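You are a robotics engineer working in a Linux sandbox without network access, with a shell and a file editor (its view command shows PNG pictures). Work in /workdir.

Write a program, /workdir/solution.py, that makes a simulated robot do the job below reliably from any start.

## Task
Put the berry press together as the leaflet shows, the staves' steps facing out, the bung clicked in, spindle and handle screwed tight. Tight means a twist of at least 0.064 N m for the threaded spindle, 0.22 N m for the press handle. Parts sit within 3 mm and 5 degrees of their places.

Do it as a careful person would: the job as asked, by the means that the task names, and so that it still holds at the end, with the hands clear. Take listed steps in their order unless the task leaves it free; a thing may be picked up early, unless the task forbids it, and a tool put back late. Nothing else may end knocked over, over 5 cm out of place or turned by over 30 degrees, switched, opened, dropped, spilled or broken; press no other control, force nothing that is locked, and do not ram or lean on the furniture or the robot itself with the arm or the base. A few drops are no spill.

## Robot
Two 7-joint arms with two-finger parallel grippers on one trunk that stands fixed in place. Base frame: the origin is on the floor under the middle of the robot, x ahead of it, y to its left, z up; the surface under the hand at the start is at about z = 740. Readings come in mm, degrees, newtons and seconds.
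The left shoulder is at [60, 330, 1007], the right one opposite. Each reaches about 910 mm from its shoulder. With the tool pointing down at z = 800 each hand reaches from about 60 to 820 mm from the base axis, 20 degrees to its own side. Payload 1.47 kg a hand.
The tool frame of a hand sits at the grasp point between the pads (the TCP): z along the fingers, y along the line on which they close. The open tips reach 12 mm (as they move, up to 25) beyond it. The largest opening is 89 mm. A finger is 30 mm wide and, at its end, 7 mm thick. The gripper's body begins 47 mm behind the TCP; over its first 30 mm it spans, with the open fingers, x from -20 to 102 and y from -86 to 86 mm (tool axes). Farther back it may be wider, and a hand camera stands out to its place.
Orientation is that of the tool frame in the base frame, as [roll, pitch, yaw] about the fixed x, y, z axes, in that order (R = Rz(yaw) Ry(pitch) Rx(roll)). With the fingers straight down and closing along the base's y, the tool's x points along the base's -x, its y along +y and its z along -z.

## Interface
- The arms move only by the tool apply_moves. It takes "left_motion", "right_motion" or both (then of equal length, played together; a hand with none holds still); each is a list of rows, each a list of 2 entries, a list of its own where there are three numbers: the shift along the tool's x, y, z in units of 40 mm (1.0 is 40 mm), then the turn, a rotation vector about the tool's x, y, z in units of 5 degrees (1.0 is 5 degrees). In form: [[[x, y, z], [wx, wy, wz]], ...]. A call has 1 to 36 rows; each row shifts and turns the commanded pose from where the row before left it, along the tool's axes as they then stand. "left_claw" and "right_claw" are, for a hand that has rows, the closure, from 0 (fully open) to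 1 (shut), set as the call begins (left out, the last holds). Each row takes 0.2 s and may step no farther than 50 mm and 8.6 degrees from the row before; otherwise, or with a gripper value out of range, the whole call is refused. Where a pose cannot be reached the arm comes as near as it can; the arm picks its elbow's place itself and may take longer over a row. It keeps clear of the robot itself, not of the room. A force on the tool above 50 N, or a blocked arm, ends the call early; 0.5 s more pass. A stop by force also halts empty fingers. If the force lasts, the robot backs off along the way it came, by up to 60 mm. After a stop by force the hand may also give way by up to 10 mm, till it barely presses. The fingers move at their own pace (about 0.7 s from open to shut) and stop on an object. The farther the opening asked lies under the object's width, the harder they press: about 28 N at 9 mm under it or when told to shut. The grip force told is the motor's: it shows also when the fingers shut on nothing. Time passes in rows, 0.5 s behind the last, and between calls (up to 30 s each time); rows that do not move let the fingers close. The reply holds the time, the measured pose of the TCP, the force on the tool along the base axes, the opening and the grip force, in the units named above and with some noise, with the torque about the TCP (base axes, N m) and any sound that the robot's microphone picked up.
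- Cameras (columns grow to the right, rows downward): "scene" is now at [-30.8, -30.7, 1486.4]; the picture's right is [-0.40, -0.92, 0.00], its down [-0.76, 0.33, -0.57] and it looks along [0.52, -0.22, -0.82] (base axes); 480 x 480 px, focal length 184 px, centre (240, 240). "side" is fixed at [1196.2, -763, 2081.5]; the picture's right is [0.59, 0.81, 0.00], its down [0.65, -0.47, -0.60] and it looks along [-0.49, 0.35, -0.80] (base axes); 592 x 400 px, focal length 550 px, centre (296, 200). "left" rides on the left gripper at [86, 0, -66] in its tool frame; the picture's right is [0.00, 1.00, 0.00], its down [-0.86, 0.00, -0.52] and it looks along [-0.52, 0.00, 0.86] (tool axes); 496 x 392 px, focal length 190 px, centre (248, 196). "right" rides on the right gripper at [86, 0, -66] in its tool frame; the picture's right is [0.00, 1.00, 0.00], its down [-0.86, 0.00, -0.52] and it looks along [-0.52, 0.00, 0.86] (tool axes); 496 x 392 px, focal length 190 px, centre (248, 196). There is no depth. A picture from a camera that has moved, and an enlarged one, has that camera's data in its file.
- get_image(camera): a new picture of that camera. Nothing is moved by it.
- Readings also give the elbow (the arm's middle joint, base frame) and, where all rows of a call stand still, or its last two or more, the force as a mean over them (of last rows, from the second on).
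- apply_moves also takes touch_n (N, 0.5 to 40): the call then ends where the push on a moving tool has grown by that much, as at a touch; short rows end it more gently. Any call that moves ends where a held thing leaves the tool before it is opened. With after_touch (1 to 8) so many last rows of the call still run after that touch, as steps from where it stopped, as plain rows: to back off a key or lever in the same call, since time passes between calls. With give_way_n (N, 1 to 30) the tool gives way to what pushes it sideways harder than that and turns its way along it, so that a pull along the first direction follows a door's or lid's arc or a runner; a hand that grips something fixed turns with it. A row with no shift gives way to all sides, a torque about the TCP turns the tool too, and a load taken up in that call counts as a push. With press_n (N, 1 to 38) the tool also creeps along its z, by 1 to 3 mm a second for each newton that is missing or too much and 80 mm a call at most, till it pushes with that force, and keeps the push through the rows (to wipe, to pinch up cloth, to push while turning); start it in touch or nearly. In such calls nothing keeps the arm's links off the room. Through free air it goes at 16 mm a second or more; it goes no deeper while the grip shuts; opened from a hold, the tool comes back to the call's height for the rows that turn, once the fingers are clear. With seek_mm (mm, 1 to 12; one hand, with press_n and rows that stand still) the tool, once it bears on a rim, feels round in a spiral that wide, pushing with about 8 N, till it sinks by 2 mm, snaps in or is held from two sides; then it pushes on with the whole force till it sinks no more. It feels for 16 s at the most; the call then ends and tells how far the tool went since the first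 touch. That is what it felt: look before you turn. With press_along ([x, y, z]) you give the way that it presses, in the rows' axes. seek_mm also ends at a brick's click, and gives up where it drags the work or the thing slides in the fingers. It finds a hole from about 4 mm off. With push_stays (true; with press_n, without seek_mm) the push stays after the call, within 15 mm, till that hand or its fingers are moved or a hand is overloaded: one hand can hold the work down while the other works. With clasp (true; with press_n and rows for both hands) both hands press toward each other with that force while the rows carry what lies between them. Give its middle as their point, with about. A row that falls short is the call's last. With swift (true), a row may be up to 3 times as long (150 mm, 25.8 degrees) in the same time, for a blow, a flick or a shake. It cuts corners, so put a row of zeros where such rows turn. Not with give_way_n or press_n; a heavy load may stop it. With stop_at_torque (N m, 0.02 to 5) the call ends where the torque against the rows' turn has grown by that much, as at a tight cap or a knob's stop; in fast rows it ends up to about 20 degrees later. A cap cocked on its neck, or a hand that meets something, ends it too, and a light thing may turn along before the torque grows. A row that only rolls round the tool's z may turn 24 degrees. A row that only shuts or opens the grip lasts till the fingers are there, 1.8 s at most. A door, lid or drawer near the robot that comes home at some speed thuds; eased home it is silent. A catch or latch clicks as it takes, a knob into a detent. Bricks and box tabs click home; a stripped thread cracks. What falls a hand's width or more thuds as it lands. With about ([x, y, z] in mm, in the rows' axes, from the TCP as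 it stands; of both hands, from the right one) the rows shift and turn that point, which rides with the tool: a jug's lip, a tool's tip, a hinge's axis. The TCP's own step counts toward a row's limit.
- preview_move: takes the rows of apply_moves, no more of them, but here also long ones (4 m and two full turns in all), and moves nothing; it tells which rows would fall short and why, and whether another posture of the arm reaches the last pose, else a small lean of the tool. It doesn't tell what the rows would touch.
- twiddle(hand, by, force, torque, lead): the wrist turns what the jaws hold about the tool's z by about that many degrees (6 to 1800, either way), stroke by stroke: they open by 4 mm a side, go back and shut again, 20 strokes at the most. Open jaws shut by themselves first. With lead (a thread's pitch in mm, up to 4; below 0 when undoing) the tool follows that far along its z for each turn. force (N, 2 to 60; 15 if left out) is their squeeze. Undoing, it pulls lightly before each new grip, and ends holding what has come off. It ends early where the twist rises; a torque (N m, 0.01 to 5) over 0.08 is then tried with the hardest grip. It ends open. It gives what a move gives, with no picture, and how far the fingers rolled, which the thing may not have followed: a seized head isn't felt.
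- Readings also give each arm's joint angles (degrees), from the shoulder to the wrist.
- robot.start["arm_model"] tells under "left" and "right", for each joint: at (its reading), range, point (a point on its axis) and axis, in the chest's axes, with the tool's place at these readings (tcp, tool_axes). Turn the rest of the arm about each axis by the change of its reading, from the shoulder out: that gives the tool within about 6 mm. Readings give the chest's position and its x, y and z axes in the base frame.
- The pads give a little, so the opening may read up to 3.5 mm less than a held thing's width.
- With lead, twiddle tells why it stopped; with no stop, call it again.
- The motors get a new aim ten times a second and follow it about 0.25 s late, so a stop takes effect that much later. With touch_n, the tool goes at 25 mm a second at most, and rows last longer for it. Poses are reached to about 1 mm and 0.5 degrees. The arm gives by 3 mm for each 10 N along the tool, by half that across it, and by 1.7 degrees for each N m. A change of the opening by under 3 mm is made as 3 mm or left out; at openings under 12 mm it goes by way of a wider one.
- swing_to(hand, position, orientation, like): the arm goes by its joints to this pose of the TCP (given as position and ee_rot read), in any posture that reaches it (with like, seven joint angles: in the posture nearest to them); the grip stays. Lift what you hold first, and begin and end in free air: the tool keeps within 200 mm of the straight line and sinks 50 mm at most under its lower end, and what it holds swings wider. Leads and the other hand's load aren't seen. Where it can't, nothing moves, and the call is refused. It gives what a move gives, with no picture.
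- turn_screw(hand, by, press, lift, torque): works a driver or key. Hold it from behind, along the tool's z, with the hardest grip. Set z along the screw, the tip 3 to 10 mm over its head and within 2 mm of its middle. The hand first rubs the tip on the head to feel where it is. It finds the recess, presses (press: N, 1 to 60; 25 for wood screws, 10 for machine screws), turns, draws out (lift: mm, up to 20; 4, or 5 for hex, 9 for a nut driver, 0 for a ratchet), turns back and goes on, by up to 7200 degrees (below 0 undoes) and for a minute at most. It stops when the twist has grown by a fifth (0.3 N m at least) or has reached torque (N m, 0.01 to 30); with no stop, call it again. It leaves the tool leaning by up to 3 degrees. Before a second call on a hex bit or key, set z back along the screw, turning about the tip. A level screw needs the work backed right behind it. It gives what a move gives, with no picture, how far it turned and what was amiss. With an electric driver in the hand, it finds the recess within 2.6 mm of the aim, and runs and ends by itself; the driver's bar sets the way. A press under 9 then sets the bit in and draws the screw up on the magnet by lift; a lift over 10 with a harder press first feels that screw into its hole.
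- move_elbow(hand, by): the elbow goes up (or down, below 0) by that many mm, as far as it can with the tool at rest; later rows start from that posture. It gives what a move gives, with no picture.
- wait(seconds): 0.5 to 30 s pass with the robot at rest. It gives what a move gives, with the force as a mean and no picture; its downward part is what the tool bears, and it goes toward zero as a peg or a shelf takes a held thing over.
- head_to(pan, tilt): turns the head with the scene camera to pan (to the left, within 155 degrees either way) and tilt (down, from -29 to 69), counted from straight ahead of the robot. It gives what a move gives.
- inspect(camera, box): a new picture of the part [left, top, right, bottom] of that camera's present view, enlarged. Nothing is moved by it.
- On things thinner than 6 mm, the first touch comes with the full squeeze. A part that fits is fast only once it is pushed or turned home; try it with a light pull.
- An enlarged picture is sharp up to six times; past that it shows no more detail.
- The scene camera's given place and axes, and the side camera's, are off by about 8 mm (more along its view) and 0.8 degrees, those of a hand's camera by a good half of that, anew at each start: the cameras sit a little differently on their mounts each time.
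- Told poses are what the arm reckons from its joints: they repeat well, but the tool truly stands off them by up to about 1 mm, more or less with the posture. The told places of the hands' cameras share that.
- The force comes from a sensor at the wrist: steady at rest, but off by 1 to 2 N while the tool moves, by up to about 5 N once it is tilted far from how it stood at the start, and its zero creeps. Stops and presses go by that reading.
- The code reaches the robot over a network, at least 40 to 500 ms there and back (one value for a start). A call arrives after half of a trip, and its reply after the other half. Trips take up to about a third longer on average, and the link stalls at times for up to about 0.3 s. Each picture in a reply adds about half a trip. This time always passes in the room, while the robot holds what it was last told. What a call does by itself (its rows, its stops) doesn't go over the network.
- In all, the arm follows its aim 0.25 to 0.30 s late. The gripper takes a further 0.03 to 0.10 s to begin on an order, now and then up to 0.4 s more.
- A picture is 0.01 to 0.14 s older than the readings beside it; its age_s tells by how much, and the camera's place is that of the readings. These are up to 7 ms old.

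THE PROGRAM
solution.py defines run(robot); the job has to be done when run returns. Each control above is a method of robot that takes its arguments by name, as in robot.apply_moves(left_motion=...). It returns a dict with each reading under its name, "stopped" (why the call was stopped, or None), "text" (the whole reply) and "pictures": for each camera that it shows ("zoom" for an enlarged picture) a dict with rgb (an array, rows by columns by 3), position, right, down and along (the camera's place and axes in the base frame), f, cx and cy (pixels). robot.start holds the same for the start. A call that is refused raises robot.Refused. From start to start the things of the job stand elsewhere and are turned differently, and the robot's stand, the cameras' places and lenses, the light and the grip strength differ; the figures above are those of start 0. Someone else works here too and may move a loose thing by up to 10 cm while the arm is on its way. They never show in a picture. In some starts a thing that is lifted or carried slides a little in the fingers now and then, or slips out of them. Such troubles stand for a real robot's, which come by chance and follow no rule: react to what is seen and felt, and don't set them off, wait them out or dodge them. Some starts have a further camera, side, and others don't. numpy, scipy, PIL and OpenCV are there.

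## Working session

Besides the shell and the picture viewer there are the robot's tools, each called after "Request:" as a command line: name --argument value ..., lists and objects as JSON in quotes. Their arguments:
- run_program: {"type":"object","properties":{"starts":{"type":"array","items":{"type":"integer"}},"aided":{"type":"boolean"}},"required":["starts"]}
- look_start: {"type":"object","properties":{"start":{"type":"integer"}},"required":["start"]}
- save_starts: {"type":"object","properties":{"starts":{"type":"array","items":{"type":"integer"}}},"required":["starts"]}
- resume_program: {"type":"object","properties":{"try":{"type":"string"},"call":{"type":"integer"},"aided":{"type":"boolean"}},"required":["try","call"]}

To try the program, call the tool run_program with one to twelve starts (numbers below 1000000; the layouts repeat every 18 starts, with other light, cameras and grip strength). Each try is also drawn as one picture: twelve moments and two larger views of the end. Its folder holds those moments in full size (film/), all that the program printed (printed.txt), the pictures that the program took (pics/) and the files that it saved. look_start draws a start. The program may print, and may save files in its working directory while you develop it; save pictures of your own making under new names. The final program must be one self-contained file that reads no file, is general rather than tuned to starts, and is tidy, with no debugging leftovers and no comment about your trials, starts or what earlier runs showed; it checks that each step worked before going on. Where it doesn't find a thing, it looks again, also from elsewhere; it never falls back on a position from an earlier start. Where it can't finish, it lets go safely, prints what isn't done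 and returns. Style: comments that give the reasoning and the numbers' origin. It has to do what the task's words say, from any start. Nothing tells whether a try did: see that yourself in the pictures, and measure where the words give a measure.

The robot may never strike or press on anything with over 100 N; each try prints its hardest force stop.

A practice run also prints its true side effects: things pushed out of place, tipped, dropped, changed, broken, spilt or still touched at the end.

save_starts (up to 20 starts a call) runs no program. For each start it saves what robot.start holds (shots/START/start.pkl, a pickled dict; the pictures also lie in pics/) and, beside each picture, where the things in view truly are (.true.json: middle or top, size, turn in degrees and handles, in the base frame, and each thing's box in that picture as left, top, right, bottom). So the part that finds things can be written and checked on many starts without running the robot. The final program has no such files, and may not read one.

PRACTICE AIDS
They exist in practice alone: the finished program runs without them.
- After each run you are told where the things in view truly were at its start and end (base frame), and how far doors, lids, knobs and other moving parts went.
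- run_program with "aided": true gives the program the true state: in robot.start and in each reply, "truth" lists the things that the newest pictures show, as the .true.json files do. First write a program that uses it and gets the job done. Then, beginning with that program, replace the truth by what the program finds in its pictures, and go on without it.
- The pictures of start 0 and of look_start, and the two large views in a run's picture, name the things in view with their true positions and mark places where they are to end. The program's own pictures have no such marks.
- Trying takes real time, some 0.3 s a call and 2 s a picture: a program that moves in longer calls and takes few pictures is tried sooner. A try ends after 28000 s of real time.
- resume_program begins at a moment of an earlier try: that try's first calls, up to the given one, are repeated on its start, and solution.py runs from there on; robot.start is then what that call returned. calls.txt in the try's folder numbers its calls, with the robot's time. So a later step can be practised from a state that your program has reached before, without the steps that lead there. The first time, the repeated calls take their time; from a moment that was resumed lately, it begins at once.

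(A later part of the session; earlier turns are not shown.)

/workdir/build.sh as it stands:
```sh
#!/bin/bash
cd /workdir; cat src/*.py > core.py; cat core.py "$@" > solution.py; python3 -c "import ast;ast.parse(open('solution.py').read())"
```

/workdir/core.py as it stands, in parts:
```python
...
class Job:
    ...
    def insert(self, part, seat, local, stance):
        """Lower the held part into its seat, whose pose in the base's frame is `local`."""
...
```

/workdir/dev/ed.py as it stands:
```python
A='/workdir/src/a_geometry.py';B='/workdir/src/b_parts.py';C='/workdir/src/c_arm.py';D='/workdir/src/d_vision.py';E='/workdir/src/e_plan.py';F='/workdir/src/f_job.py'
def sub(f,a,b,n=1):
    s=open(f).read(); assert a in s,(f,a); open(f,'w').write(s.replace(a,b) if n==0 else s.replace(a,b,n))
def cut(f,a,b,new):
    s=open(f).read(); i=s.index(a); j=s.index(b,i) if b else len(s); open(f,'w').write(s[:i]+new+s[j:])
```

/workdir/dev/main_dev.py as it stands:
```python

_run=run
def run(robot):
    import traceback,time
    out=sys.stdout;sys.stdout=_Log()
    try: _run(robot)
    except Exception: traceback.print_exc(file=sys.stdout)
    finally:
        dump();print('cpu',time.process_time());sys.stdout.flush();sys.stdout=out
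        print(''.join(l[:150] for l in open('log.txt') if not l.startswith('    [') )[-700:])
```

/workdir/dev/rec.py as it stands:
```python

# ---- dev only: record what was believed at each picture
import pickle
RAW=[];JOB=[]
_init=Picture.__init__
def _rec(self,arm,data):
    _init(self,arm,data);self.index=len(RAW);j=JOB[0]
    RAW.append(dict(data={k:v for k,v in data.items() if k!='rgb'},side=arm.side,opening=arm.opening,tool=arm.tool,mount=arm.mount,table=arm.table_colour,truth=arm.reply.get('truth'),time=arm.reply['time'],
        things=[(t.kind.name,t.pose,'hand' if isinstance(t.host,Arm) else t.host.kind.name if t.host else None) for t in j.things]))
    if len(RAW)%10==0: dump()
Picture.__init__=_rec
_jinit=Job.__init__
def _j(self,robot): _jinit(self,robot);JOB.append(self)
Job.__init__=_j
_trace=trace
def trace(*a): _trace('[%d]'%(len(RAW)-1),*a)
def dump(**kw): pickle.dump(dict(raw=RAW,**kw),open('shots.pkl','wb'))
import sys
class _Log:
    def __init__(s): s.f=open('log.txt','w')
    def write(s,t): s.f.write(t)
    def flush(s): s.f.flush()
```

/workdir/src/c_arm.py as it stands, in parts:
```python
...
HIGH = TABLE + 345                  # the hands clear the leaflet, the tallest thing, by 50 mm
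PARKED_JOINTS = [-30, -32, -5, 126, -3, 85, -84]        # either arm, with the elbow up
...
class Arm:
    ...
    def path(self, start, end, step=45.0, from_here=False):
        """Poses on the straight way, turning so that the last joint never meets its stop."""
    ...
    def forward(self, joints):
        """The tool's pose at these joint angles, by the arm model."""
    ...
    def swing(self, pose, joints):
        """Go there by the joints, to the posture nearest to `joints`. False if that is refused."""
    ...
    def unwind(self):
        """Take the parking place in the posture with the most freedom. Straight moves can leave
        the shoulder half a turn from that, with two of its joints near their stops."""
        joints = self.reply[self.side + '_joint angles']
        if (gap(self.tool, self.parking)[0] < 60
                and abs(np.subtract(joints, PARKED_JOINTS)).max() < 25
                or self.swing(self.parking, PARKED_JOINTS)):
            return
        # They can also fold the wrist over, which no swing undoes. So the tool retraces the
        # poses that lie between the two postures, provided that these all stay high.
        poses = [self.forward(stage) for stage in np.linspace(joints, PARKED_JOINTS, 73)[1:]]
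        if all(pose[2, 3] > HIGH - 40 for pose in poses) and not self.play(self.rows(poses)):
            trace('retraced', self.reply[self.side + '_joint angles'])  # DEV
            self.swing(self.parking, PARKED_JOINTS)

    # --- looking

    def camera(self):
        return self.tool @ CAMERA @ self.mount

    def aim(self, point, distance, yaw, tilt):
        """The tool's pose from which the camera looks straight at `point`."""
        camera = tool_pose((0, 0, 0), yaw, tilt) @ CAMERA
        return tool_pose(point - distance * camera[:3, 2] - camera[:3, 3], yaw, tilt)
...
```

```bash
cd /workdir && sed -n 60,200p src/a_geometry.py; cat src/b_parts.py
```

```text
def rotation_vector(pose):
    return Rotation.from_matrix(pose[:3, :3]).as_rotvec(degrees=True)


def gap(a, b):
    """Distance and angle between two poses."""
    step = inverse(a) @ b
    return np.linalg.norm(step[:3, 3]), np.linalg.norm(rotation_vector(step))


def raised(pose, height):
    return shift(z=height) @ pose


def box_corners(low, high):
    return np.array([(x, y, z) for x in (low[0], high[0]) for y in (low[1], high[1])
                     for z in (low[2], high[2])], float)


STILL = np.eye(4)
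DOWN = turn(y=180)                  # fingers down, camera on the robot's side


def tool_pose(position, yaw, tilt=0.0):
    """Fingers down, turned by `yaw`; a positive `tilt` lifts the camera's side."""
    return shift(*position) @ turn(z=yaw) @ DOWN @ turn(y=tilt)


class Shape:
    """A model: sharp edges and cylinders to be seen, convex solids to hide and to touch."""

    def __init__(self, spacing=3.0):
        self.spacing = spacing
        self.points, self.tangents = np.zeros((0, 3)), np.zeros((0, 3))
        self.cylinders = []         # their outline depends on where the eye is
        self.solids = []            # (corners, planes) of what blocks the view
        self.skin = np.zeros((0, 3))

    def _edge(self, points, tangents, at):
        self.points = np.vstack([self.points, carry(at, points)])
        self.tangents = np.vstack([self.tangents, tangents @ at[:3, :3].T])

    def line(self, start, end, at=STILL):
        start, span = np.array(start, float), np.subtract(end, start)
        length = np.linalg.norm(span)
        count = max(5, int(length / self.spacing))      # so that short edges have a say too
        along = np.arange(1, count + 1)[:, None] / (count + 1)
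        self._edge(start + along * span, np.tile(span / length, (count, 1)), at)

    def ring(self, radius, z, at=STILL):
        angles = np.linspace(0, 2 * np.pi, int(np.clip(2.5 * radius, 20, 72)), endpoint=False)
        c, s = np.cos(angles), np.sin(angles)
        self._edge(np.c_[radius * c, radius * s, z + 0 * c], np.c_[-s, c, 0 * c], at)

    def solid(self, corners, at=STILL, hides=True):
        corners = carry(at, corners)
        hull = ConvexHull(corners)
        if hides:
            self.solids.append((corners, np.unique(hull.equations.round(3), axis=0)))
        # Points on its faces, so close that no part of the gripper slips between them.
        points, pitch = [corners], max(4.0, 0.8 * self.spacing)
        for a, b, c in corners[hull.simplices]:
            count = int(max(np.linalg.norm(v) for v in (b - a, c - a, c - b)) / pitch) + 1
            i, j = np.nonzero(np.add.outer(np.arange(count + 1), np.arange(count + 1)) <= count)
            points.append(a + np.outer(i / count, b - a) + np.outer(j / count, c - a))
        points = np.vstack([self.skin] + points)
        self.skin = points[np.unique(np.round(points / pitch), axis=0, return_index=True)[1]]

    def box(self, low, high, at=STILL):
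        corners = box_corners(low, high)
        self.solid(corners, at)
        for i in range(8):
            for bit in (1, 2, 4):
                if not i & bit:
                    self.line(corners[i], corners[i | bit], at)

    def disc(self, radius, bottom, top, at=STILL, hides=True):
        """A round solid with no edges of its own."""
        angles = np.linspace(0, 2 * np.pi, 24, endpoint=False)
        self.solid([(radius * np.cos(a), radius * np.sin(a), z)
                    for a in angles for z in (bottom, top)], at, hides)

    def wall(self, inner, outer, bottom, top, hides=True):
        """A ring-shaped solid, made of 24 straight pieces."""
        half = inner * np.tan(np.pi / 24)
        for k in range(24):
            self.solid(box_corners((inner, -half, bottom), (outer, half, top)),
                       turn(z=15 * k), hides)

    def cylinder(self, radius, bottom, top, at=STILL, rims=True):
        self.disc(radius, bottom, top, at)
        self.cylinders.append((*carry(at, [(0, 0, bottom), (0, 0, top)]), radius))
        if rims:
            self.ring(radius, bottom, at)
            self.ring(radius, top, at)

    def edges(self, eye):
        """Edge points and their directions, with the cylinders' outlines as seen from `eye`."""
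        points, tangents = [self.points], [self.tangents]
        for start, end, radius in self.cylinders:
            length = np.linalg.norm(end - start)
            axis = (end - start) / length
            toward = eye - start - axis * ((eye - start) @ axis)
            distance = np.linalg.norm(toward)
            if distance < 1.5 * radius:
                continue
            toward, cosine = toward / distance, radius / distance
            aside = np.cross(axis, toward) * np.sqrt(1 - cosine ** 2)
            count = max(2, int(length / self.spacing))
            spine = start + np.arange(1, count + 1)[:, None] / (count + 1) * (end - start)
            for sign in (1, -1):
                points.append(spine + radius * (cosine * toward + sign * aside))
                tangents.append(np.tile(axis, (count, 1)))
        return np.vstack(points), np.vstack(tangents)

    def contains(self, points, depth):
        """Whether any of the points lies that deep in one of the solids."""
        return any(((points @ planes[:, :3].T + planes[:, 3]).max(1) < -depth).any()
                   for _, planes in self.solids)

    def hides(self, points, eye):
        """For each point, whether one of the solids stands between it and the eye."""
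        hidden = np.zeros(len(points), bool)
        for _, planes in self.solids:
            # The solid is shrunk by 0.3 mm, so that it does not hide its own edges.
            room = -planes[:, 3] - 0.3 - points @ planes[:, :3].T
            rate = (eye - points) @ planes[:, :3].T
            crossing = room / np.where(abs(rate) < 1e-9, 1e-9, rate)
            enters = np.where(rate < 0, crossing, 0).max(1)
            leaves = np.where(rate >= 0, crossing, 1).min(1)
            hidden |= np.maximum(enters, 0) < np.minimum(leaves, 1)
        return hidden


# --------------------------------------------------------------------------------- parts
# Sizes were measured on the parts. Each model's origin is the middle of its underside when
# it stands as in the press.

ALONG_X = turn(y=90)                # lays a cylinder's axis along x


def base_shape():
    """The spout points along x."""
    shape = Shape(spacing=6)
    for k in range(10):
        pocket = turn(z=18 + 36 * k)
        for side in (-12.3, 12.3):
            shape.line((48, side, 40), (62, side, 40), pocket)
        for radius, half, z in ((65.3, 20, 42), (63, 12, 42), (46, 12, 41.3), (42.8, 12, 41.3)):
            shape.line((radius, -half, z), (radius, half, z), pocket)
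        shape.solid(box_corners((42.8, -14, 20), (65.3, 14, 40)), pocket)
    shape.cylinder(9, 20, 50, rims=False)
    shape.ring(9, 50)
    shape.ring(4, 50)
    shape.ring(98.65, 30.1)
    shape.ring(94.5, 30.7)
    shape.ring(9.3, 24, shift(83))
    shape.ring(6.2, 24, shift(83))
    shape.cylinder(5.7, 98, 113, shift(z=9) @ ALONG_X, rims=False)
    shape.ring(5.7, 113, shift(z=9) @ ALONG_X)
    shape.disc(98.6, 0, 20)
    shape.wall(94.5, 98.6, 20, 30.7, hides=False)
    shape.wall(63, 68, 38, 42, hides=False)
    return shape


def round_shape(radius, height, hole=None):
    shape = Shape()
    shape.cylinder(radius, 0, height)
    if hole:
        shape.ring(hole, height)
        shape.ring(hole, 0)
    return shape


def bung_shape():
    """A spool with a short peg under it."""
    shape = Shape(spacing=1.5)
    shape.cylinder(5.75, 0, 4.6, rims=False)
    shape.cylinder(8.55, 4.6, 8.5, rims=False)
    shape.cylinder(7.05, 12, 29, rims=False)
    shape.cylinder(8.55, 32.5, 36, rims=False)
    shape.disc(7, 8, 33)
    for radius, z in ((5.75, 0), (8.55, 4.6), (8.2, 36.4)):
        shape.ring(radius, z)
    return shape


def plate_shape():
    shape = round_shape(40.6, 15.5)
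    shape.box((-35, -15.35, 15.5), (35, 15.35, 34))
    shape.ring(10.5, 34)
    return shape


def spindle_shape():
    shape = Shape()
    shape.cylinder(5.9, 8, 110, rims=False)
    shape.disc(4, 0, 113)
    shape.ring(4.8, 113)
    return shape


def stave_shape():
    """The step is on the +x side."""
    shape = Shape(spacing=4)
    outline = [(-7.4, 0), (7.4, 0), (7.4, 79.5), (1.45, 79.5), (1.45, 100.7), (-2, 104.6),
               (-7.4, 104.6)]
    for (x0, z0), (x1, z1) in zip(outline, outline[1:] + outline[:1]):
        shape.line((x0, -11.9, z0), (x0, 11.9, z0))
        for y in (-11.9, 11.9):
            shape.line((x0, y, z0), (x1, y, z1))
    shape.solid(box_corners((-7.4, -11.9, 0), (7.4, 11.9, 79.5)))
    shape.solid([(x, y, z) for x, z in outline[3:] + [(-7.4, 78), (1.45, 78)]
                 for y in (-11.9, 11.9)])
    return shape


def hoop_shape():
    shape = Shape()
    for radius in (58, 60.7):
        shape.ring(radius, 0)
        shape.ring(radius, 16.9)
    shape.wall(58.1, 60.5, 0, 16.9)
    for side in (0, 180):
        shape.box((60.7, -7.5, 1.6), (88.3, 7.5, 15.5), turn(z=side))
    return shape


def block_shape():
    shape = Shape()
    shape.box((-33.8, -14.85, 0), (33.8, 14.85, 33.8))
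    shape.ring(7.3, 33.8)
    shape.ring(7.3, 0)
    return shape


def handle_shape():
    """A threaded hub with two arms along x."""
    shape = round_shape(13.7, 26, 6.2)
    for side in (0, 180):
        arm = turn(z=side) @ shift(z=15.8) @ ALONG_X
        shape.cylinder(5.3, 14, 41, arm, rims=False)
        shape.cylinder(7.75, 45.5, 52, arm, rims=False)
        shape.disc(5.3, 41, 54.5, arm)
        shape.line((54.5, -4, 15.8), (54.5, 4, 15.8), turn(z=side))
    return shape


def rack_shape():
    shape = Shape(spacing=6)
    shape.box((-48, -135, 0), (48, 135, 27.8))
    return shape


def leaflet_shape():
    """A board that leans back along x from its lower edge, on a foot plate. It is taken a
    little larger than it is (424 mm wide), since it is located less well than the parts."""
    shape = Shape(spacing=10)
    shape.solid([(x + depth, y, z) for x, z in ((0, 0), (149, 272)) for depth in (-4, 4)
                 for y in (-220, 220)])
    shape.solid(box_corners((0, -212, 0), (190, 212, 2)))
    return shape


def tip_length(opening):
    """How far the fingertips reach beyond the TCP: the jaws swing on links."""
    return np.interp(opening, (0, 18, 31, 45, 62, 88.8), (24.7, 25.3, 25, 23.6, 21, 12.5))


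PAD = 16.0                          # half the width of a finger
PAD_MIDDLE = 17.0                   # beyond the TCP: about where a part is pinched


class Grip:
    """A way to hold a part: `tool` is the tool's pose in the part's frame."""

    def __init__(self, point, across, width, play, tilt=0.0, corner=0.0, cost=0.0):
        """The fingertips' edge, at `corner` from its middle, lies on `point`. With `across`
        0 the jaws close along the part's y. `play` is the room on each side when letting go."""
        self.tool = tool_pose(point, across, tilt) @ shift(-corner, 0, -tip_length(width))
        self.width, self.cost = width, cost
        self.wide = min(width + 18, 88)
        self.loose = min(width + 2 * play, 88)


def grips_from_above(point, across, width, play, cost=0.0):
    """The straight grip, and leaning ones for a part that is hard to get at."""
    grips = [Grip(point, across, width, play, cost=cost)]
    for tilt in (15, -15, 30, -30):
        # The lower corner of the pad goes no deeper than the straight grip's edge.
        corner = carry(shift(*point) @ turn(z=across), (np.sign(tilt) * 9, 0, 0))
        grips.append(Grip(corner, across, width, play, tilt, -np.sign(tilt) * PAD,
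                          cost + abs(tilt) / 5))
    return grips


def standing_up(point, across, width, below):
    """The grip that stands up a part lying on its side facing `across`, `below` mm under
    `point`. It leans by 55 degrees, as far as the wrist clears the table; after a quarter turn
    the part is upright and the tool leans 35 degrees the other way."""
    corner = carry(shift(*point) @ turn(z=across), (min(below - 1.5, 12), 0, 0))
    return [Grip(corner, across, width, 8, -35, -PAD, cost=2)]


def turned(frame, grips):
    """The grips, which were given in `frame`, in the part's own frame."""
    for grip in grips:
        grip.tool = frame @ grip.tool
    return grips


def grips_when_lying(point, across, width, below, cost=2.0):
    """Grips from above on such a part, to move it to where there is room to stand it up."""
    return turned(shift(*point) @ turn(z=across) @ turn(y=-90), [
        grip for side in (0, 180) for grip in
        grips_from_above((0, 0, -min(below - 1.5, 12)), side, width, 6, cost)])


class Kind:
    """What is known of one sort of thing."""

    def __init__(self, name, shape, colour, grips=(), fold=1, lying=(), lookalikes=(),
                 reversible=False):
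        """`colour` is its brightness and its blue over red, as logarithms against the table
        around it. It looks the same `fold` times in a turn about z, and nearly so after the
        motions in `lookalikes`, given in its own frame. `lying` lists the rotations, besides
        upright, in which it can rest. If `reversible`, it serves as well upside down."""
        self.name, self.shape, self.grips, self.fold = name, shape, list(grips), fold
        self.colour, self.lookalikes, self.reversible = np.array(colour), lookalikes, reversible
        self.symmetries = [turn(z=360 * k / fold) for k in range(fold)]
        self.rests = [STILL]
        for rotation in lying:
            skin = carry(rotation, shape.skin)
            x, y, _ = (skin.min(0) + skin.max(0)) / 2
            self.rests.append(shift(-x, -y, -skin[:, 2].min()) @ rotation)
        self.middle = (shape.skin.min(0) + shape.skin.max(0)) / 2
        self.radius = np.linalg.norm(shape.skin - self.middle, axis=1).max()


def end_over_end(length):
    return shift(z=length) @ turn(y=180)


ROUND = 24                          # a round part is tried in steps of 15 degrees
ANY_TURN = [turn(z=360 * k / ROUND) for k in range(ROUND)]
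ON_SIDE, OVER, ABOUT = [turn(y=90)], turn(y=180), turn(z=180)

BASE = Kind('base', base_shape(), (-0.65, -0.1), lookalikes=[turn(z=36 * k) for k in range(1, 10)])
# Shifted by whole slots, the rack still lays most of its staves on staves.
RACK = Kind('rack', rack_shape(), (-0.45, -0.17),
            lookalikes=[ABOUT] + [shift(x, y) @ way for way in (STILL, ABOUT) for x, y in (
                (50, 0), (-50, 0), (0, 54), (0, -54), (0, 108), (0, -108))])
LEAFLET = Kind('leaflet', leaflet_shape(), (0, 0.35))
HOLDER = Kind('spindle holder', round_shape(26.2, 30.7, 6.5), (-0.33, -0.16), fold=ROUND)
STAND = Kind('bung stand', round_shape(18, 10.7, 6.4), (-0.4, -0.17), fold=ROUND)
BUNG = Kind('bung', bung_shape(), (0, 0.12), fold=ROUND, lying=ON_SIDE + [OVER],
            lookalikes=[end_over_end(36)],
            grips=grips_from_above((0, 0, 26), 0, 17, 6)
            + standing_up((0, 0, 32), 0, 17, 8.5) + grips_when_lying((0, 0, 18), 0, 17, 8.5)
            + turned(OVER, standing_up((0, 0, -8), 0, 17, 8.5)))
# A plate that has landed on its cleat is turned over in two steps, by way of its rim.
PLATE = Kind('plate', plate_shape(), (-0.1, -0.02), fold=2, lying=ON_SIDE + [OVER],
             grips=grips_from_above((0, 0, 19), 0, 31, 5)
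             + [Grip((-3, 0, 2), 0, 81, 4, 55, -PAD, cost=4)]
             + turned(OVER, [Grip((-3, 0, -16), 0, 81, 4, 55, -PAD, cost=4)]))
SPINDLE = Kind('spindle', spindle_shape(), (-0.4, 0.3), fold=ROUND, lying=ON_SIDE,
               lookalikes=[end_over_end(113)],
               grips=grips_from_above((0, 0, 88), 0, 11.5, 5)
               + standing_up((0, 0, 95), 0, 11.5, 5.9)
               + grips_when_lying((0, 0, 60), 0, 11.5, 5.9))
STAVE = Kind('stave', stave_shape(), (-0.35, -0.17),
             lying=[turn(y=90), turn(y=-90), turn(x=90), turn(x=-90)],
             lookalikes=[ABOUT, end_over_end(104.6), end_over_end(104.6) @ ABOUT],
             grips=[grip for side in (0, 180) for grip in
                    grips_from_above((-3, 0, 88), side + 90, 9, 4.5)
                    + [Grip((-3, y, 88), side + 90, 9, 4.5, cost=0.5) for y in (-3, 3)]
                    + standing_up((-3, 0, 94), side + 90, 9, 11.9)
                    + standing_up((0, 0, 90), side, 23.8, 7.4)
                    + grips_when_lying((0, 0, 50), side + 90, 14.8, 11.9)
                    + grips_when_lying((0, 0, 50), side, 23.8, 7.4)
                    # Shallow ones, for a stave that lies on or against something.
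                    + [grip for z in (25, 50, 70) for grip in
                       grips_when_lying((0, 0, z), side + 90, 14.8, 3, cost=4)
                       + grips_when_lying((0, 0, z), side, 23.8, 3, cost=4)]])
# The hoop goes on by a lug. Its wall serves to bring it nearer when no lug is in reach.
HOOP = Kind('hoop', hoop_shape(), (-1.15, 0.07), fold=2, reversible=True,
            grips=grips_from_above((78, 0, 2), 0, 15.5, 6)
            + grips_from_above((78, 0, 2), 180, 15.5, 6, cost=1)
            + [Grip(carry(turn(z=angle), (58.3, 0, 2)), angle + side, 4.5, 8, cost=3)
               for angle in (45, 67, 90, 113, 135) for side in (90, 270)])
# The spindle's tip meets the palm unless the lower block is held by its top 6.5 mm.
BLOCK = Kind('block', block_shape(), (-0.7, -0.19), fold=2, reversible=True,
             lying=[turn(x=90), turn(y=90)],
             grips=grips_from_above((0, 0, 15), 0, 30, 4)
             + grips_from_above((0, 0, 27.3), 0, 30, 4, cost=2)
             + grips_from_above((0, 0, 15), 90, 67.6, 5, cost=6)
             + [grip for side in (0, 180) for grip in
                standing_up((0, 0, 31), side + 90, 67.6, 14.85)
                + standing_up((0, 0, 31), side, 30, 33.8)
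                + grips_when_lying((0, 0, 17), side + 90, 67.6, 14.85)
                + grips_when_lying((0, 0, 17), side, 30, 33.8)])
WASHER = Kind('washer', round_shape(20.6, 11.2, 6.7), (-0.27, 0.23), fold=ROUND, reversible=True,
              grips=grips_from_above((0, 0, 2), 0, 41, 5))
HANDLE = Kind('handle', handle_shape(), (-0.66, -0.38), fold=2, reversible=True,
              grips=grips_from_above((0, 0, 6), 0, 28, 5))

RACK_SLOTS = [shift(x, 54 * k, 6) for x in (25, -25) for k in range(-2, 3)]
HOLDER_SLOT = shift(z=4.8)
# The models leave out the holes, so these seem to run into one another when they fit together.
SOCKETS = {BASE: (BUNG, PLATE, SPINDLE, STAVE), RACK: (STAVE,), HOLDER: (SPINDLE,), STAND: (BUNG,),
           PLATE: (SPINDLE,), SPINDLE: (BLOCK, WASHER, HANDLE)}


class Thing:
    """One thing on the table, in a hand or in the press."""

    def __init__(self, kind, pose=STILL, host=None):
        """With a `host` (the rack, the holder, a hand or the base) it moves along with that."""
        self.kind, self.host, self.riders = kind, None, []
        self.local = pose
        self.put(pose, host)
        self.haunts = []            # (host, pose in it): where to look first if it goes missing
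        self.decoys = []            # where it seemed to be from afar, but was not
        self.lost_at = None         # where it went missing, until a hand has it again
        self.snags = 0              # how often no way was found to take it

    @property
    def pose(self):
        return self.host.pose @ self.local if self.host else self.local

    @pose.setter
    def pose(self, pose):
        self.local = inverse(self.host.pose) @ pose if self.host else pose

    def put(self, pose, host=None):
        if self.host:
            self.host.riders.remove(self)
        self.host = host
        if host:
            host.riders.append(self)
        self.pose = pose

    @property
    def middle(self):
        return carry(self.pose, self.kind.middle)

    def skin(self):
        return carry(self.pose, self.kind.shape.skin)
```

```bash
cd /workdir && cat src/d_vision.py
```

```text
# -------------------------------------------------------------------------------- vision

class Picture:
    """A hand camera's picture, with where it was taken from."""

    def __init__(self, arm, data):
        self.arm = arm
        self.told = np.eye(4)
        self.told[:3] = np.c_[data['right'], data['down'], data['along'], data['position']]
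        # Arrays count from the first pixel's middle, the camera's data from its corner.
        self.lens = np.array([[data['f'], 0, data['cx'] - 0.5],
                              [0, data['f'], data['cy'] - 0.5], [0, 0, 1]])
        # The root evens out the grain and gives edges in the shade their due.
        self.image = cv2.GaussianBlur(16 * np.sqrt(data['rgb'].astype(np.float32) + 4),
                                      (0, 0), 0.8)
        self.grain = float(np.median(np.linalg.norm(np.diff(self.image, axis=1), axis=2)))
        self.mask = np.ones(self.image.shape[:2], np.uint8)
        tool = self.told @ inverse(CAMERA)
        self.mask = self.covered(carry(tool, box_corners(low - 1, high + 1) * (1, side, 1))
                                 for low, high in gripper_boxes(arm.opening)[:6]
                                 for side in (1, -1))

    @property
    def camera(self):
        return self.told @ self.arm.mount

    def project(self, points):
        """Pixel coordinates and depths."""
        rays = carry(inverse(self.camera), points) @ self.lens.T
        return rays[:, :2] / np.maximum(rays[:, 2:], 1.0), rays[:, 2]

    def covered(self, bodies):
        """The mask of usable pixels, less those of some convex bodies given by their corners."""
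        mask = self.mask.copy()
        for corners in bodies:
            pixels, depths = self.project(corners)
            if depths.min() > 1:
                outline = cv2.convexHull(np.clip(pixels, -3e4, 3e4).astype(np.int32))
                cv2.fillConvexPoly(mask, outline, 0)
        return cv2.erode(mask, np.ones((5, 5), np.uint8), borderValue=0)

    def without(self, things):
        """The mask of the pixels that show neither the hand nor any of the things."""
        return self.covered(carry(thing.pose, corners) for thing in things
                            for corners, _ in thing.kind.shape.solids)

    def shows(self, points, others=()):
        """For each point, whether it is in the open view and not behind one of `others`."""
        pixels, depths = self.project(points)
        height, width = self.mask.shape
        u, v = np.round(np.clip(pixels, 0, (width - 1, height - 1))).astype(int).T
        seen = (depths > 20) & (self.mask[v, u] > 0)
        eye = self.camera[:3, 3]
        for other in others:
            rays, toward = points - eye, other.middle - eye
            nearest = np.clip(rays @ toward / (rays ** 2).sum(1), 0, 1)[:, None] * rays
            near = seen & (np.linalg.norm(nearest - toward, axis=1) < other.kind.radius)
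            if near.any():
                into = inverse(other.pose)
                seen[near] = ~other.kind.shape.hides(carry(into, points[near]), carry(into, eye))
        return seen

    def sample(self, pixels):
        pixels = pixels.astype(np.float32)
        return cv2.remap(self.image, pixels[..., 0], pixels[..., 1], cv2.INTER_CUBIC,
                         borderMode=cv2.BORDER_REPLICATE)

    def colours(self, points):
        """The logarithms of red, green and blue at these points."""
        return 2 * np.log(self.sample(self.project(points)[0][None])[0].clip(1) / 16)


class Trace:
    """The visible model edges of some things, laid over one picture."""

    def __init__(self, picture, group, others):
        self.picture = picture
        eye = picture.camera[:3, 3]
        points, tangents = [], []
        for thing in group:
            p, t = thing.kind.shape.edges(carry(inverse(thing.pose), eye))
            points.append(carry(thing.pose, p))
            tangents.append(t @ thing.pose[:3, :3].T)
        points, tangents = np.vstack(points), np.vstack(tangents)
        blockers = group + [other for other in others if other not in group]
        seen = picture.shows(points, blockers)
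        self.points, self.tangents = points[seen], tangents[seen]

    def profiles(self, motion, reach):
        """With the things moved by `motion`, the contrast across each edge point for offsets
        of up to `reach` pixels, in half pixels; also the points, and the pixels by which each
        moves across its edge per mm along x, y and z."""
        points = carry(motion, self.points)
        pixels, _ = self.picture.project(points)
        along = self.picture.project(points + 0.1 * self.tangents @ motion[:3, :3].T)[0] - pixels
        along /= np.linalg.norm(along, axis=1, keepdims=True).clip(1e-9)
        across = along[:, ::-1] * (1, -1)
        rates = np.stack([((self.picture.project(points + 0.1 * axis)[0] - pixels)
                           * across).sum(1) / 0.1 for axis in np.eye(3)], 1)
        offsets = np.arange(-2 * reach - 1, 2 * reach + 2) / 2
        line = pixels[:, None] + offsets[:, None] * across[:, None]
        values = sum(self.picture.sample(line + k * along[:, None]) for k in (-2, 0, 2)) / 3
        contrast = np.linalg.norm(values[:, 2:] - values[:, :-2], axis=2)
        return contrast, points, rates

    def clarity(self, contrast):
        """Contrast on a scale from 0 (grain) to 1 (a sure edge)."""
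        return contrast ** 2 / (contrast ** 2 + (1.5 + 1.5 * self.picture.grain) ** 2)


def twist_rates(points, rates, frame):
    """Pixels per mm and per degree, for shifts along and turns about the axes of `frame`."""
    torque = np.cross(points - frame[:3, 3], rates) * np.pi / 180
    return np.hstack([rates @ frame[:3, :3], torque @ frame[:3, :3]])


def twisted(frame, twist):
    """The motion that shifts and turns along the axes of `frame`."""
    return frame @ shift(*twist[:3]) @ turn(*twist[3:]) @ inverse(frame)


def vote(traces, frame, spread):
    """Of some thousand motions within +-`spread`, the one that lays most edges on contrast.
    Also returns the spread that is left, or None once that is down to a few pixels."""
    twists = np.random.default_rng(0).uniform(-1, 1, (4000, 6)) * spread
    twists[0] = 0
    grid = 2 / len(twists) ** (1 / np.count_nonzero(spread))    # their spacing, in spreads
    score, all_rates = 0, []
    for trace in traces:
        _, points, rates = trace.profiles(STILL, 1)
        rates = twist_rates(points, rates, frame)
        all_rates.append(rates)
        extent = np.median(np.linalg.norm(rates * spread, axis=1))
        reach = int(min(2 * extent + 4, 120))
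        clarity = trace.clarity(trace.profiles(STILL, reach)[0]).astype(np.float32)
        # Peaks count, not busy areas; they are widened so that the samples cannot miss them.
        width = max(2.0, grid * extent)
        clarity = (cv2.GaussianBlur(clarity, (0, 1), width)
                   - 0.7 * cv2.GaussianBlur(clarity, (0, 1), 3 * width))
        some = np.arange(0, len(points), len(points) // 400 + 1)
        columns = np.round(2 * (twists @ rates[some].T + reach)).clip(0, 4 * reach).astype(int)
        score = score + clarity[some, columns].mean(1) * len(points)
    # A freedom that moves the edges little, such as depth, is narrowed down less.
    leverage = np.sqrt((np.vstack(all_rates) ** 2).mean(0)) + 1e-9
    pixels = 0.35 * (leverage * spread).max()
    left = np.minimum(spread, pixels / leverage) if pixels > 2 else None
    return twisted(frame, twists[np.argmax(score)]), left


def matches(trace, motion, reach):
    """For each edge point the offset to the picture's edge nearest to it, and its weight."""
    contrast, points, rates = trace.profiles(motion, reach)
    offsets = np.arange(-2 * reach + 1, 2 * reach) / 2
    before, middle, after = contrast[:, :-2], contrast[:, 1:-1], contrast[:, 2:]
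    peaks = middle * (middle >= before) * (middle > after)
    best = (np.arange(len(points)), (peaks * np.exp(-1.4 * (offsets / reach) ** 2)).argmax(1))
    bend = np.minimum(before[best] - 2 * middle[best] + after[best], -1e-6)
    found = offsets[best[1]] + np.clip((before[best] - after[best]) / bend / 4, -0.25, 0.25)
    return found, trace.clarity(peaks[best]), points, rates


def fit(group, pictures, others, spread, frame=None, mount_spread=None, search=True):
    """Move the things of `group` together so that their edges fit the pictures.

    `spread` is how far off they may be along and about the axes of `frame` (by default the
    room's axes, at the first thing). With `mount_spread` the camera's mount is fitted too.
    Returns the share of the edges that the pictures bear out."""
    if frame is None:
        frame = shift(*group[0].middle)
    spread = np.array(spread, float)

    def traces():
        return [t for t in (Trace(p, group, others) for p in pictures) if len(t.points) > 8]

    def apply(motion):
        for thing, pose in [(thing, motion @ thing.pose) for thing in group]:
            thing.pose = pose

    found, left = traces(), spread if search else None
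    while found and left is not None:
        motion, left = vote(found, frame, left)
        apply(motion)
        found = traces()
    motion = STILL
    if not found:
        return 0.0
    spreads = np.r_[spread, np.zeros(6) if mount_spread is None else mount_spread]
    so_far = np.zeros(12)
    for reach in (5, 4, 3, 2, 2):
        offsets, weights, rates = [], [], []
        for trace in found:
            offset, weight, points, rate = matches(trace, motion, reach)
            offsets.append(offset)
            weights.append(weight)
            rates.append(np.hstack([twist_rates(points, rate, frame),
                                    -twist_rates(points, rate, trace.picture.camera)]))
        offsets, weights = np.concatenate(offsets), np.concatenate(weights)
        rates, step = np.vstack(rates) * spreads, np.zeros(12)
        for _ in range(4):          # least squares, with stray matches weighted down
            trust = weights / (1 + ((offsets - rates @ step) / (reach / 3)) ** 2)
            stiffness = 4.0         # how hard each freedom is drawn to where it began
            step = np.linalg.solve(rates.T * trust @ rates + stiffness * np.eye(12),
                                   rates.T * trust @ offsets - stiffness * so_far)
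        so_far += step
        step = step * spreads
        motion = twisted(frame, step[:6]) @ motion
        if mount_spread is not None:
            arm = pictures[0].arm
            arm.mount = arm.mount @ shift(*step[6:9]) @ turn(*step[9:])
    apply(motion)
    return support(group, pictures, others)


def support(group, pictures, others):
    """The share of the visible model edges that lie on an edge of the pictures."""
    votes = [np.zeros(10)]          # so that a few chance matches do not make a high share
    for picture in pictures:
        trace = Trace(picture, group, others)
        if len(trace.points):
            offset, weight, _, rates = matches(trace, STILL, 4)
            allowed = 0.8 + 0.3 * np.linalg.norm(rates, axis=1)     # a pixel, and 0.3 mm
            votes.append(weight * np.exp(-0.5 * (offset / allowed) ** 2))
    return float(np.concatenate(votes).mean())


def median_colour(points, pictures, blockers):
    """The colour at the points that are in view, over the table's, as logarithms."""
    colours = []
    for picture in pictures:
        seen = picture.shows(points, blockers)
        if seen.any():
            colours.append(picture.colours(points[seen]) - picture.arm.table_colour)
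    return np.median(np.vstack(colours), 0) if colours else np.zeros(3)


def colour_misfit(thing, pictures, others):
    """How far the thing's colour, against that of the table 15 mm around it, is from its
    kind's. Glare changes colours a lot, so the unit is wide."""
    skin = thing.skin()
    outline = skin[ConvexHull(skin[:, :2]).vertices]
    around = np.vstack([outline + s * (np.roll(outline, 1, 0) - outline) for s in (0, 0.3, 0.6)])
    outward = around[:, :2] - thing.middle[:2]
    around[:, :2] += 15 * outward / np.linalg.norm(outward, axis=1, keepdims=True)
    around[:, 2] = TABLE
    blockers = [thing] + thing.riders + list(others)
    colour = (median_colour(skin[::len(skin) // 600 + 1], pictures, blockers)
              - median_colour(around, pictures, blockers))
    expected = thing.kind.colour
    return np.linalg.norm(((colour.mean(), colour[2] - colour[0]) - expected)
                          / (0.1 + 0.35 * abs(expected)))


def overhang(thing, others):
    """How far the thing's middle lies outside of all that it rests or leans on."""
    skin = thing.skin()
    touching = (skin[:, 2] < skin[:, 2].min() + 2) & (skin[:, 2] < TABLE + 8)
    for other in others:            # within 6 mm, as both places have their errors
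        if np.linalg.norm(other.middle - thing.middle) < other.kind.radius + thing.kind.radius:
            touching |= cKDTree(other.skin()).query(skin, distance_upper_bound=6)[0] < 6
    return -min(((skin[touching] - thing.middle) @ way[:3, 0]).max(initial=-50) for way in ANY_TURN)


def doubts(thing, pictures, others, sockets=()):
    """What to take off the thing's support for all that speaks against its being there.
    `sockets` are those of the others that it may stick in."""
    skin = thing.skin()
    # Off the table, in the shade of other things, colours tell less.
    colour = min(0.04 * colour_misfit(thing, pictures, others) ** 2,
                 0.3 if skin[:, 2].min() < TABLE + 15 else 0.1)
    # If it would stick in another thing, that one's edges pass for its own. 3 mm are allowed
    # for the errors of both; the leaflet's are larger.
    overlap = any(other.kind.shape.contains(carry(inverse(other.pose), skin), 3)
                  for other in others if other.kind is not LEAFLET and other not in sockets)
    in_vain = sum(np.linalg.norm(thing.middle - decoy) < 10 for decoy in thing.decoys)
    return colour + 0.3 * overlap + 0.15 * in_vain


class TopView:
    """Pictures laid flat on planes over a part of the table, to search them for a shape."""
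    CELL = 2.0

    def __init__(self, pictures, low, high, known=()):
        self.pictures, self.low = pictures, np.array(low, float)
        self.size = tuple(((high - self.low) / self.CELL).astype(int) + 1)
        self.masks = [picture.without(known) for picture in pictures]
        self.images = []
        for picture in pictures:    # smoothed down to the cells' size
            per_cell = picture.lens[0, 0] * self.CELL / (picture.camera[2, 3] - TABLE)
            self.images.append(cv2.GaussianBlur(picture.image, (0, 0), max(0.3 * per_cell, 0.1)))
        self.layers = {}

    def place(self, row, column, yaw):
        return shift(*self.low + self.CELL * np.array([column, row]), TABLE) @ turn(z=yaw)

    def flattened(self, height):
        """Each picture as it falls on the plane at that height, and where it does."""
        plane = np.array([[self.CELL, 0, self.low[0]], [0, self.CELL, self.low[1]],
                          [0, 0, TABLE + height], [0, 0, 1]])
        flags = cv2.WARP_INVERSE_MAP | cv2.INTER_LINEAR
        for picture, image, mask in zip(self.pictures, self.images, self.masks):
            warp = picture.lens @ (inverse(picture.camera) @ plane)[:3]
            valid = cv2.warpPerspective(mask, warp, self.size, flags=flags)
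            yield (cv2.warpPerspective(image, warp, self.size, flags=flags),
                   cv2.erode(valid, np.ones((3, 3), np.uint8)).astype(np.float32))

    def colours(self):
        """The table's plane, as logarithms over the table's colour; 0 where it is unseen."""
        total, count = 0, 1e-3
        for picture, (flat, valid) in zip(self.pictures, self.flattened(0)):
            colours = 2 * np.log(flat.clip(1) / 16) - picture.arm.table_colour
            total, count = total + colours * valid[..., None], count + valid[..., None]
        return total / count

    def layer(self, height):
        """Edge directions in the plane at that height, as (cos, sin) of twice their angle."""
        if height not in self.layers:
            total, count = 0, 0.3
            for flat, valid in self.flattened(height):
                dx, dy = (cv2.Sobel(flat, -1, k, 1 - k, scale=1 / 8) for k in (1, 0))
                xx, yy, xy = (np.einsum('ijk,ijk->ij', a, b)
                              for a, b in ((dx, dx), (dy, dy), (dx, dy)))
                total = total + np.stack([xx - yy, 2 * xy]) * (valid / (xx + yy + 25))
                count = count + valid
            self.layers[height] = [cv2.GaussianBlur(f, (0, 0), 0.8) for f in total / count]
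        return self.layers[height]

    def table_edges(self, inside):
        """The table's corners: around the point `inside`, the nearest lines along which it
        gets darker by a sixth. The robot stands square to the table."""
        brightness, corners = self.colours().mean(2), []
        for profiles, low, start in zip((brightness, brightness.T), self.low, inside):
            rise = np.median(profiles[:, 6:] - profiles[:, :-6], axis=0)
            places = low + self.CELL * (np.arange(len(rise)) + 3)
            corners.append((max(places[(rise > 0.17) & (places < start)], default=places[0]),
                            min(places[(rise < -0.17) & (places > start)], default=places[-1])))
        return np.transpose(corners)

    def leaflet(self):
        """The pose of the leaflet's lower edge, and how well it shows, up to 1.

        Its print would mislead the edge search, but its paper is plain to see: the ratio of
        blue to red is some 40 % above the wood's."""
        colours = self.colours()
        paper = np.clip((colours[..., 2] - colours[..., 0] - 0.1) / 0.2, 0, 1).astype(np.float32)
        cells = self.CELL * np.mgrid[-130:131, -130:131]
        best = (0, None)
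        for yaw in np.arange(-60, 61, 1.5):
            back, along = np.tensordot(turn(z=-yaw)[:2, :2], cells[::-1], 1)
            behind = (abs(back - 12) < 12) & (abs(along) < 212)
            around = (abs(back) < 24) & (abs(along) < 250) & ~behind
            kernel = ((1.0 * behind - around) / behind.sum()).astype(np.float32)
            score = cv2.filter2D(paper, -1, kernel, borderType=cv2.BORDER_CONSTANT)
            if score.max() > best[0]:
                best = score.max(), self.place(*np.unravel_index(score.argmax(), score.shape), yaw)
        return best

    def candidates(self, shapes, yaws, number):
        """The best places for the level edges of `shapes`, a list of (shape, pose on the
        table at the origin). Returns poses to multiply those by, best first."""
        eye = np.array([0, 0, 3000.0])
        points, tangents = [], []
        for shape, pose in shapes:
            p, t = shape.edges(carry(inverse(pose), eye))
            seen = ~shape.hides(p, carry(inverse(pose), eye))
            points.append(carry(pose, p[seen]))
            tangents.append(t[seen] @ pose[:3, :3].T)
        points, tangents = np.vstack(points), np.vstack(tangents)
        level = (abs(tangents[:, 2]) < 0.3) & (points[:, 2] > 0.5)
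        points, tangents = points[level], tangents[level]
        heights = np.round(points[:, 2] / 4) * 4
        half = int(np.linalg.norm(points[:, :2], axis=1).max() / self.CELL) + 2
        scores = []
        for yaw in yaws:
            cells = np.round(carry(turn(z=yaw), points) / self.CELL).astype(int) + half
            angle = 2 * (np.arctan2(tangents[:, 1], tangents[:, 0]) + np.radians(yaw + 90))
            score = 0
            for height in np.unique(heights):
                here = heights == height
                for field, wave in zip(self.layer(height), (np.cos, np.sin)):
                    kernel = np.zeros((2 * half + 1,) * 2, np.float32)
                    np.add.at(kernel, (cells[here, 1], cells[here, 0]), wave(angle[here]))
                    score = score + cv2.filter2D(field, -1, kernel,
                                                 borderType=cv2.BORDER_CONSTANT)
            scores.append(score)
        best, which = np.max(scores, 0), np.argmax(scores, 0)
        poses = []
        for _ in range(number):
            row, column = np.unravel_index(best.argmax(), best.shape)
            poses.append(self.place(row, column, yaws[which[row, column]]))
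            cv2.circle(best, (int(column), int(row)), 7, -np.inf, -1)
        return poses


def on_table(xy, degrees):
    """How far off a thing that rests on the table may be: it can only slide and spin."""
    return xy, xy, 0, 0, 0, degrees


def sharpest(pictures, points, number):
    """The pictures that show most of the points, and largest."""
    points = points[::len(points) // 200 + 1]
    scores = [(picture.shows(points) * picture.lens[0, 0]
               / picture.project(points)[1].clip(20)).sum() for picture in pictures]
    return [pictures[k] for k in np.argsort(scores)[::-1][:number] if scores[k] > 0]


def choose_lookalike(thing, pictures, others, slack=3):
    """Try the poses in which the thing looks nearly the same, and keep the best."""
    start, results = thing.pose, []
    for motion in (STILL, *thing.kind.lookalikes):
        if start[2, 2] > 0.9 > motion[2, 2]:    # what stands is not tried on its head
            continue
        thing.pose = start @ motion
        score = fit([thing] + thing.riders, pictures, others, on_table(slack, 3), search=slack > 1)
        results.append((score - 0.03 * (motion is not STILL), thing.pose))  # a tie changes nothing
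    trace('lookalike', thing.kind.name, [float(round(r[0], 2)) for r in results])  # DEV
    score, thing.pose = max(results, key=lambda result: result[0])
    return score


def search(thing, view, known, height_slack=0):
    """Move the thing, with what stands in it, to its likeliest place on the table in a
    TopView. Returns how well the pictures bear that out."""
    kind, group, results = thing.kind, [thing] + thing.riders, []
    large = kind.radius > 100
    step = int(np.clip(200 / kind.radius, 2, 12))           # 3.5 mm at its far end
    for rest in kind.rests:
        span = 36 if kind is BASE else 360 // kind.fold if rest is STILL else 360
        yaws = [0] if kind.fold == ROUND and rest is STILL else np.arange(0, span, step)
        shapes = [(kind.shape, rest)] + [(rider.kind.shape, rider.local) for rider in thing.riders]
        for pose in view.candidates(shapes, yaws, (3 if large else 5) + len(thing.decoys)):
            thing.pose = pose @ rest
            pictures = sharpest(view.pictures, thing.skin(), 6 if large else 4)
            score = fit(group, pictures, known, (4, 4, height_slack, 0, 0, step))
            results.append((score - doubts(thing, pictures, known), thing.pose))
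    score, thing.pose = max(results, key=lambda result: result[0])
    if kind.lookalikes:
        pictures = sharpest(view.pictures, thing.skin(), 6 if large else 4)
        before = support(group, pictures, known)
        score += max(choose_lookalike(thing, pictures, known) - before, 0)
    return score


class Heap:
    """Pictures of one place from several sides, to search it for a part that has fallen there
    and may lean on other things or lie on top of them."""
    CELL, REACH, DIRECTIONS = 3.0, 32, 8    # the search reaches 32 cells from the middle

    def __init__(self, pictures, middle, known):
        self.pictures, self.middle = pictures, np.r_[middle[:2], TABLE]
        self.half = 2 * self.REACH          # the map of heights is wider by the largest part
        # The leaflet overhangs; a part that leans on it has its foot on the table.
        skin = np.vstack([thing.skin() for thing in known if thing.kind is not LEAFLET])
        skin -= self.middle
        cells = np.round(skin[:, :2] / self.CELL).astype(int) + self.half
        inside = ((cells >= 0) & (cells <= 2 * self.half)).all(1)
        heights = np.zeros((2 * self.half + 1,) * 2, np.float32)
        np.maximum.at(heights, tuple(cells[inside].T), skin[inside, 2])
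        self.ground = cv2.morphologyEx(heights, cv2.MORPH_CLOSE, np.ones((3, 3), np.uint8))
        self.heights = sliding_window_view(self.ground, (2 * self.REACH + 1,) * 2)
        self.edges = [self.edge_maps(picture) for picture in pictures]

    def edge_maps(self, picture):
        """For each direction, how clearly an edge runs that way near each pixel."""
        dx, dy = (cv2.Sobel(picture.image, -1, k, 1 - k, scale=1 / 8) for k in (1, 0))
        xx, yy, xy = (np.einsum('ijk,ijk->ij', a, b) for a, b in ((dx, dx), (dy, dy), (dx, dy)))
        weight = picture.mask / (xx + yy + (1.5 + picture.grain) ** 2)
        blur = 0.6 * self.CELL * picture.lens[0, 0] / picture.project([self.middle])[1][0]
        cos, sin = (cv2.GaussianBlur(f * weight, (0, 0), blur) for f in (yy - xx, -2 * xy))
        angles = 2 * np.pi * np.arange(self.DIRECTIONS) / self.DIRECTIONS
        maps = np.array([cos * np.cos(a) + sin * np.sin(a) for a in angles], np.float32)
        maps[:, (0, -1)] = 0
        return maps

    @staticmethod
    def attitudes(kind):
        """Turns about the part's middle, so close together that it is never 4 mm from one."""
        count = int(4 * np.pi * (min(kind.radius, 60) / 8) ** 2)
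        girth = np.linalg.norm(kind.shape.skin[:, :2], axis=1).max()
        spins = 1 if kind.fold == ROUND else int(2 * np.pi * min(girth, 45) / 8 / kind.fold) + 1
        for k in range(count // 2 + 3 if kind.reversible else count):   # a sunflower's spiral spreads them evenly
            lean = np.degrees(np.arccos(1 - 2 * k / (count - 1)))
            for spin in np.arange(spins) * 360 / kind.fold / spins:
                yield turn(z=137.508 * k) @ turn(y=lean) @ turn(z=spin) @ shift(*-kind.middle)

    def best_place(self, kind, attitude):
        """Let the part down on to the heap everywhere. Returns its best score and pose."""
        skin = carry(attitude, kind.shape.skin[::len(kind.shape.skin) // 150 + 1])
        i, j = np.round(skin[:, :2].T / self.CELL).astype(int) + self.half - self.REACH
        z = (self.heights[i, j] - skin[:, 2, None, None].astype(np.float32)).max(0)
        x, y = self.CELL * np.mgrid[-self.REACH:self.REACH + 1, -self.REACH:self.REACH + 1]
        places = self.middle + np.c_[x.ravel(), y.ravel(), z.ravel()]
        pose, score = shift(*places[len(places) // 2]) @ attitude, np.zeros(len(places))
        for picture, maps in zip(self.pictures, self.edges):
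            eye = carry(inverse(pose), picture.camera[:3, 3])
            points, tangents = kind.shape.edges(eye)
            some = np.linspace(0, len(points) - 1, 48).astype(int)
            some = some[~kind.shape.hides(points[some], eye)]
            if not len(some):
                continue
            ends = [picture.project(carry(pose, points[some] + s * tangents[some]))[0]
                    for s in (0, 1)]
            angles = np.arctan2(*(ends[1] - ends[0]).T[::-1])
            layers = np.round(angles / np.pi * self.DIRECTIONS) % self.DIRECTIONS
            camera = picture.lens @ inverse(picture.camera)[:3]
            u, v, w = ((camera[:, :3] @ carry(attitude, points[some]).T).astype(np.float32)[..., None]
                       + (camera[:, :3] @ places.T + camera[:, 3:]).astype(np.float32)[:, None])
            height, width = maps.shape[1:]
            v = (v / w).clip(0, height - 1) + (height * layers[:, None]).astype(np.float32)
            score += cv2.remap(maps.reshape(-1, width), u / w, v, cv2.INTER_NEAREST).mean(0)
        return score.max(), shift(*places[score.argmax()]) @ attitude

    def candidates(self, kind, number):
        """The likeliest poses that differ from one another."""
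        found = sorted((self.best_place(kind, attitude) for attitude in self.attitudes(kind)),
                       key=lambda place: -place[0])
        poses = []
        for _, pose in found:
            if len(poses) < number and all(gap(pose, other)[0] > 10 or gap(pose, other)[1] > 25
                                           for other in poses):
                poses.append(pose)
        return poses

    def clearance(self, thing):
        """How far the thing hangs over the heap; below 0, how far it would have to rise."""
        skin = thing.skin() - self.middle
        cells = (np.round(skin[:, :2] / self.CELL).astype(int) + self.half).clip(0, 2 * self.half)
        return (skin[:, 2] - self.ground[tuple(cells.T)]).min()


def refit(group, pictures, others, near, far, frame=None):
    """Fit within the spread `near`. If that is not convincing search within `far`, and take
    the result only if it is clearly better, as a wide search can lock on to the background."""
    score = fit(group, pictures, others, near, frame)
    if score < 0.7:
        first = [thing.pose for thing in group]
        wide = fit(group, pictures, others, far, frame)
        if wide > score + 0.08:
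            return wide
        for thing, pose in zip(group, first):
            thing.pose = pose
    return score


def correct_depth(thing, picture, point, axis, error):
    """One camera tells directions ten times better than distances. So where the thing is known
    to lie `error` mm less far along `axis` than it was fitted, move it along the line of sight
    through `point`, which leaves that point where the picture shows it."""
    ray = point - picture.camera[:3, 3]
    thing.pose = shift(*-error * ray / (ray @ axis)) @ thing.pose
```

```bash
cd /workdir && python3 - <<'E'
import sys; sys.path.insert(0,'dev')
from ed import *
cut(C,"        # They can also fold the wrist over, which no swing","    # --- looking",
'''        # They can also fold the wrist over. Unfolding it takes the tool farther off the straight
        # line than one swing may, so it goes in stages, provided that they all stay high.
        stages = np.linspace(joints, PARKED_JOINTS, 11)[1:].tolist()
        poses = [self.forward(stage) for stage in stages]
        if all(pose[2, 3] > HIGH - 40 for pose in poses):
            for pose, stage in zip(poses, stages):
                self.swing(pose, stage)     # those with the wrist nearly straight may be refused

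''')
E
python3 dev/mkmulti.py 032_start239:24:0::84
```

```text
resume try 032_start239 call 84 133.1
```

Request:
resume_program --try "032_start239" --call 84

```text
start 239: the program ran to its end; ended at 147 s after 14 calls; force stops 0; side effects: berry bung is still touched; picture: runs/046_start239/film.png
truly, at the start (base frame, mm): oak stave middle [545.0, 120.0, 798.0], turned 179.0 degrees; oak stave middle [543.0, 66.0, 798.0], turned 179.0 degrees; oak stave middle [542.0, 12.0, 798.0], turned 179.0 degrees; oak stave middle [541.0, -42.0, 798.0], turned 179.0 degrees; oak stave middle [539.0, -96.0, 798.0], turned 179.0 degrees; oak stave middle [595.0, 119.0, 798.0], turned 179.0 degrees; oak stave middle [593.0, 65.0, 798.0], turned 179.0 degrees; oak stave middle [592.0, 11.0, 798.0], turned 179.0 degrees; oak stave middle [591.0, -43.0, 798.0], turned 179.0 degrees; oak stave middle [589.0, -97.0, 798.0], turned 179.0 degrees; steel hoop middle [564.0, -525.0, 748.0], turned -89.0 degrees; pressing plate middle [402.0, -513.0, 757.0], turned 8.0 degrees; spacer block middle [709.0, 49.0, 757.0], turned -152.0 degrees; spacer block middle [460.0, -86.0, 757.0], turned 116.0 degrees; iron pressure washer middle [310.0, -525.0, 745.0], turned -44.0 degrees; threaded spindle middle [488.0, -712.0, 801.0], turned -59.0 degrees
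truly, at the end (base frame, mm): oak stave middle [545.0, 120.0, 798.0], turned 179.0 degrees; oak stave middle [543.0, 66.0, 798.0], turned 179.0 degrees; oak stave middle [542.0, 12.0, 798.0], turned 179.0 degrees; oak stave middle [541.0, -42.0, 798.0], turned 179.0 degrees; oak stave middle [539.0, -96.0, 798.0], turned 179.0 degrees; oak stave middle [595.0, 119.0, 798.0], turned 179.0 degrees; oak stave middle [593.0, 65.0, 798.0], turned 179.0 degrees; oak stave middle [592.0, 11.0, 798.0], turned 179.0 degrees; oak stave middle [591.0, -43.0, 798.0], turned 179.0 degrees; oak stave middle [589.0, -97.0, 798.0], turned 179.0 degrees; steel hoop middle [564.0, -525.0, 748.0], turned -89.0 degrees; pressing plate middle [402.0, -513.0, 757.0], turned 8.0 degrees; spacer block middle [709.0, 49.0, 757.0], turned -152.0 degrees; spacer block middle [460.0, -86.0, 757.0], turned 116.0 degrees; iron pressure washer middle [310.0, -525.0, 745.0], turned -44.0 degrees; threaded spindle middle [488.0, -712.0, 801.0], turned -59.0 degrees
Giving up test over
cpu 0.535286994
```

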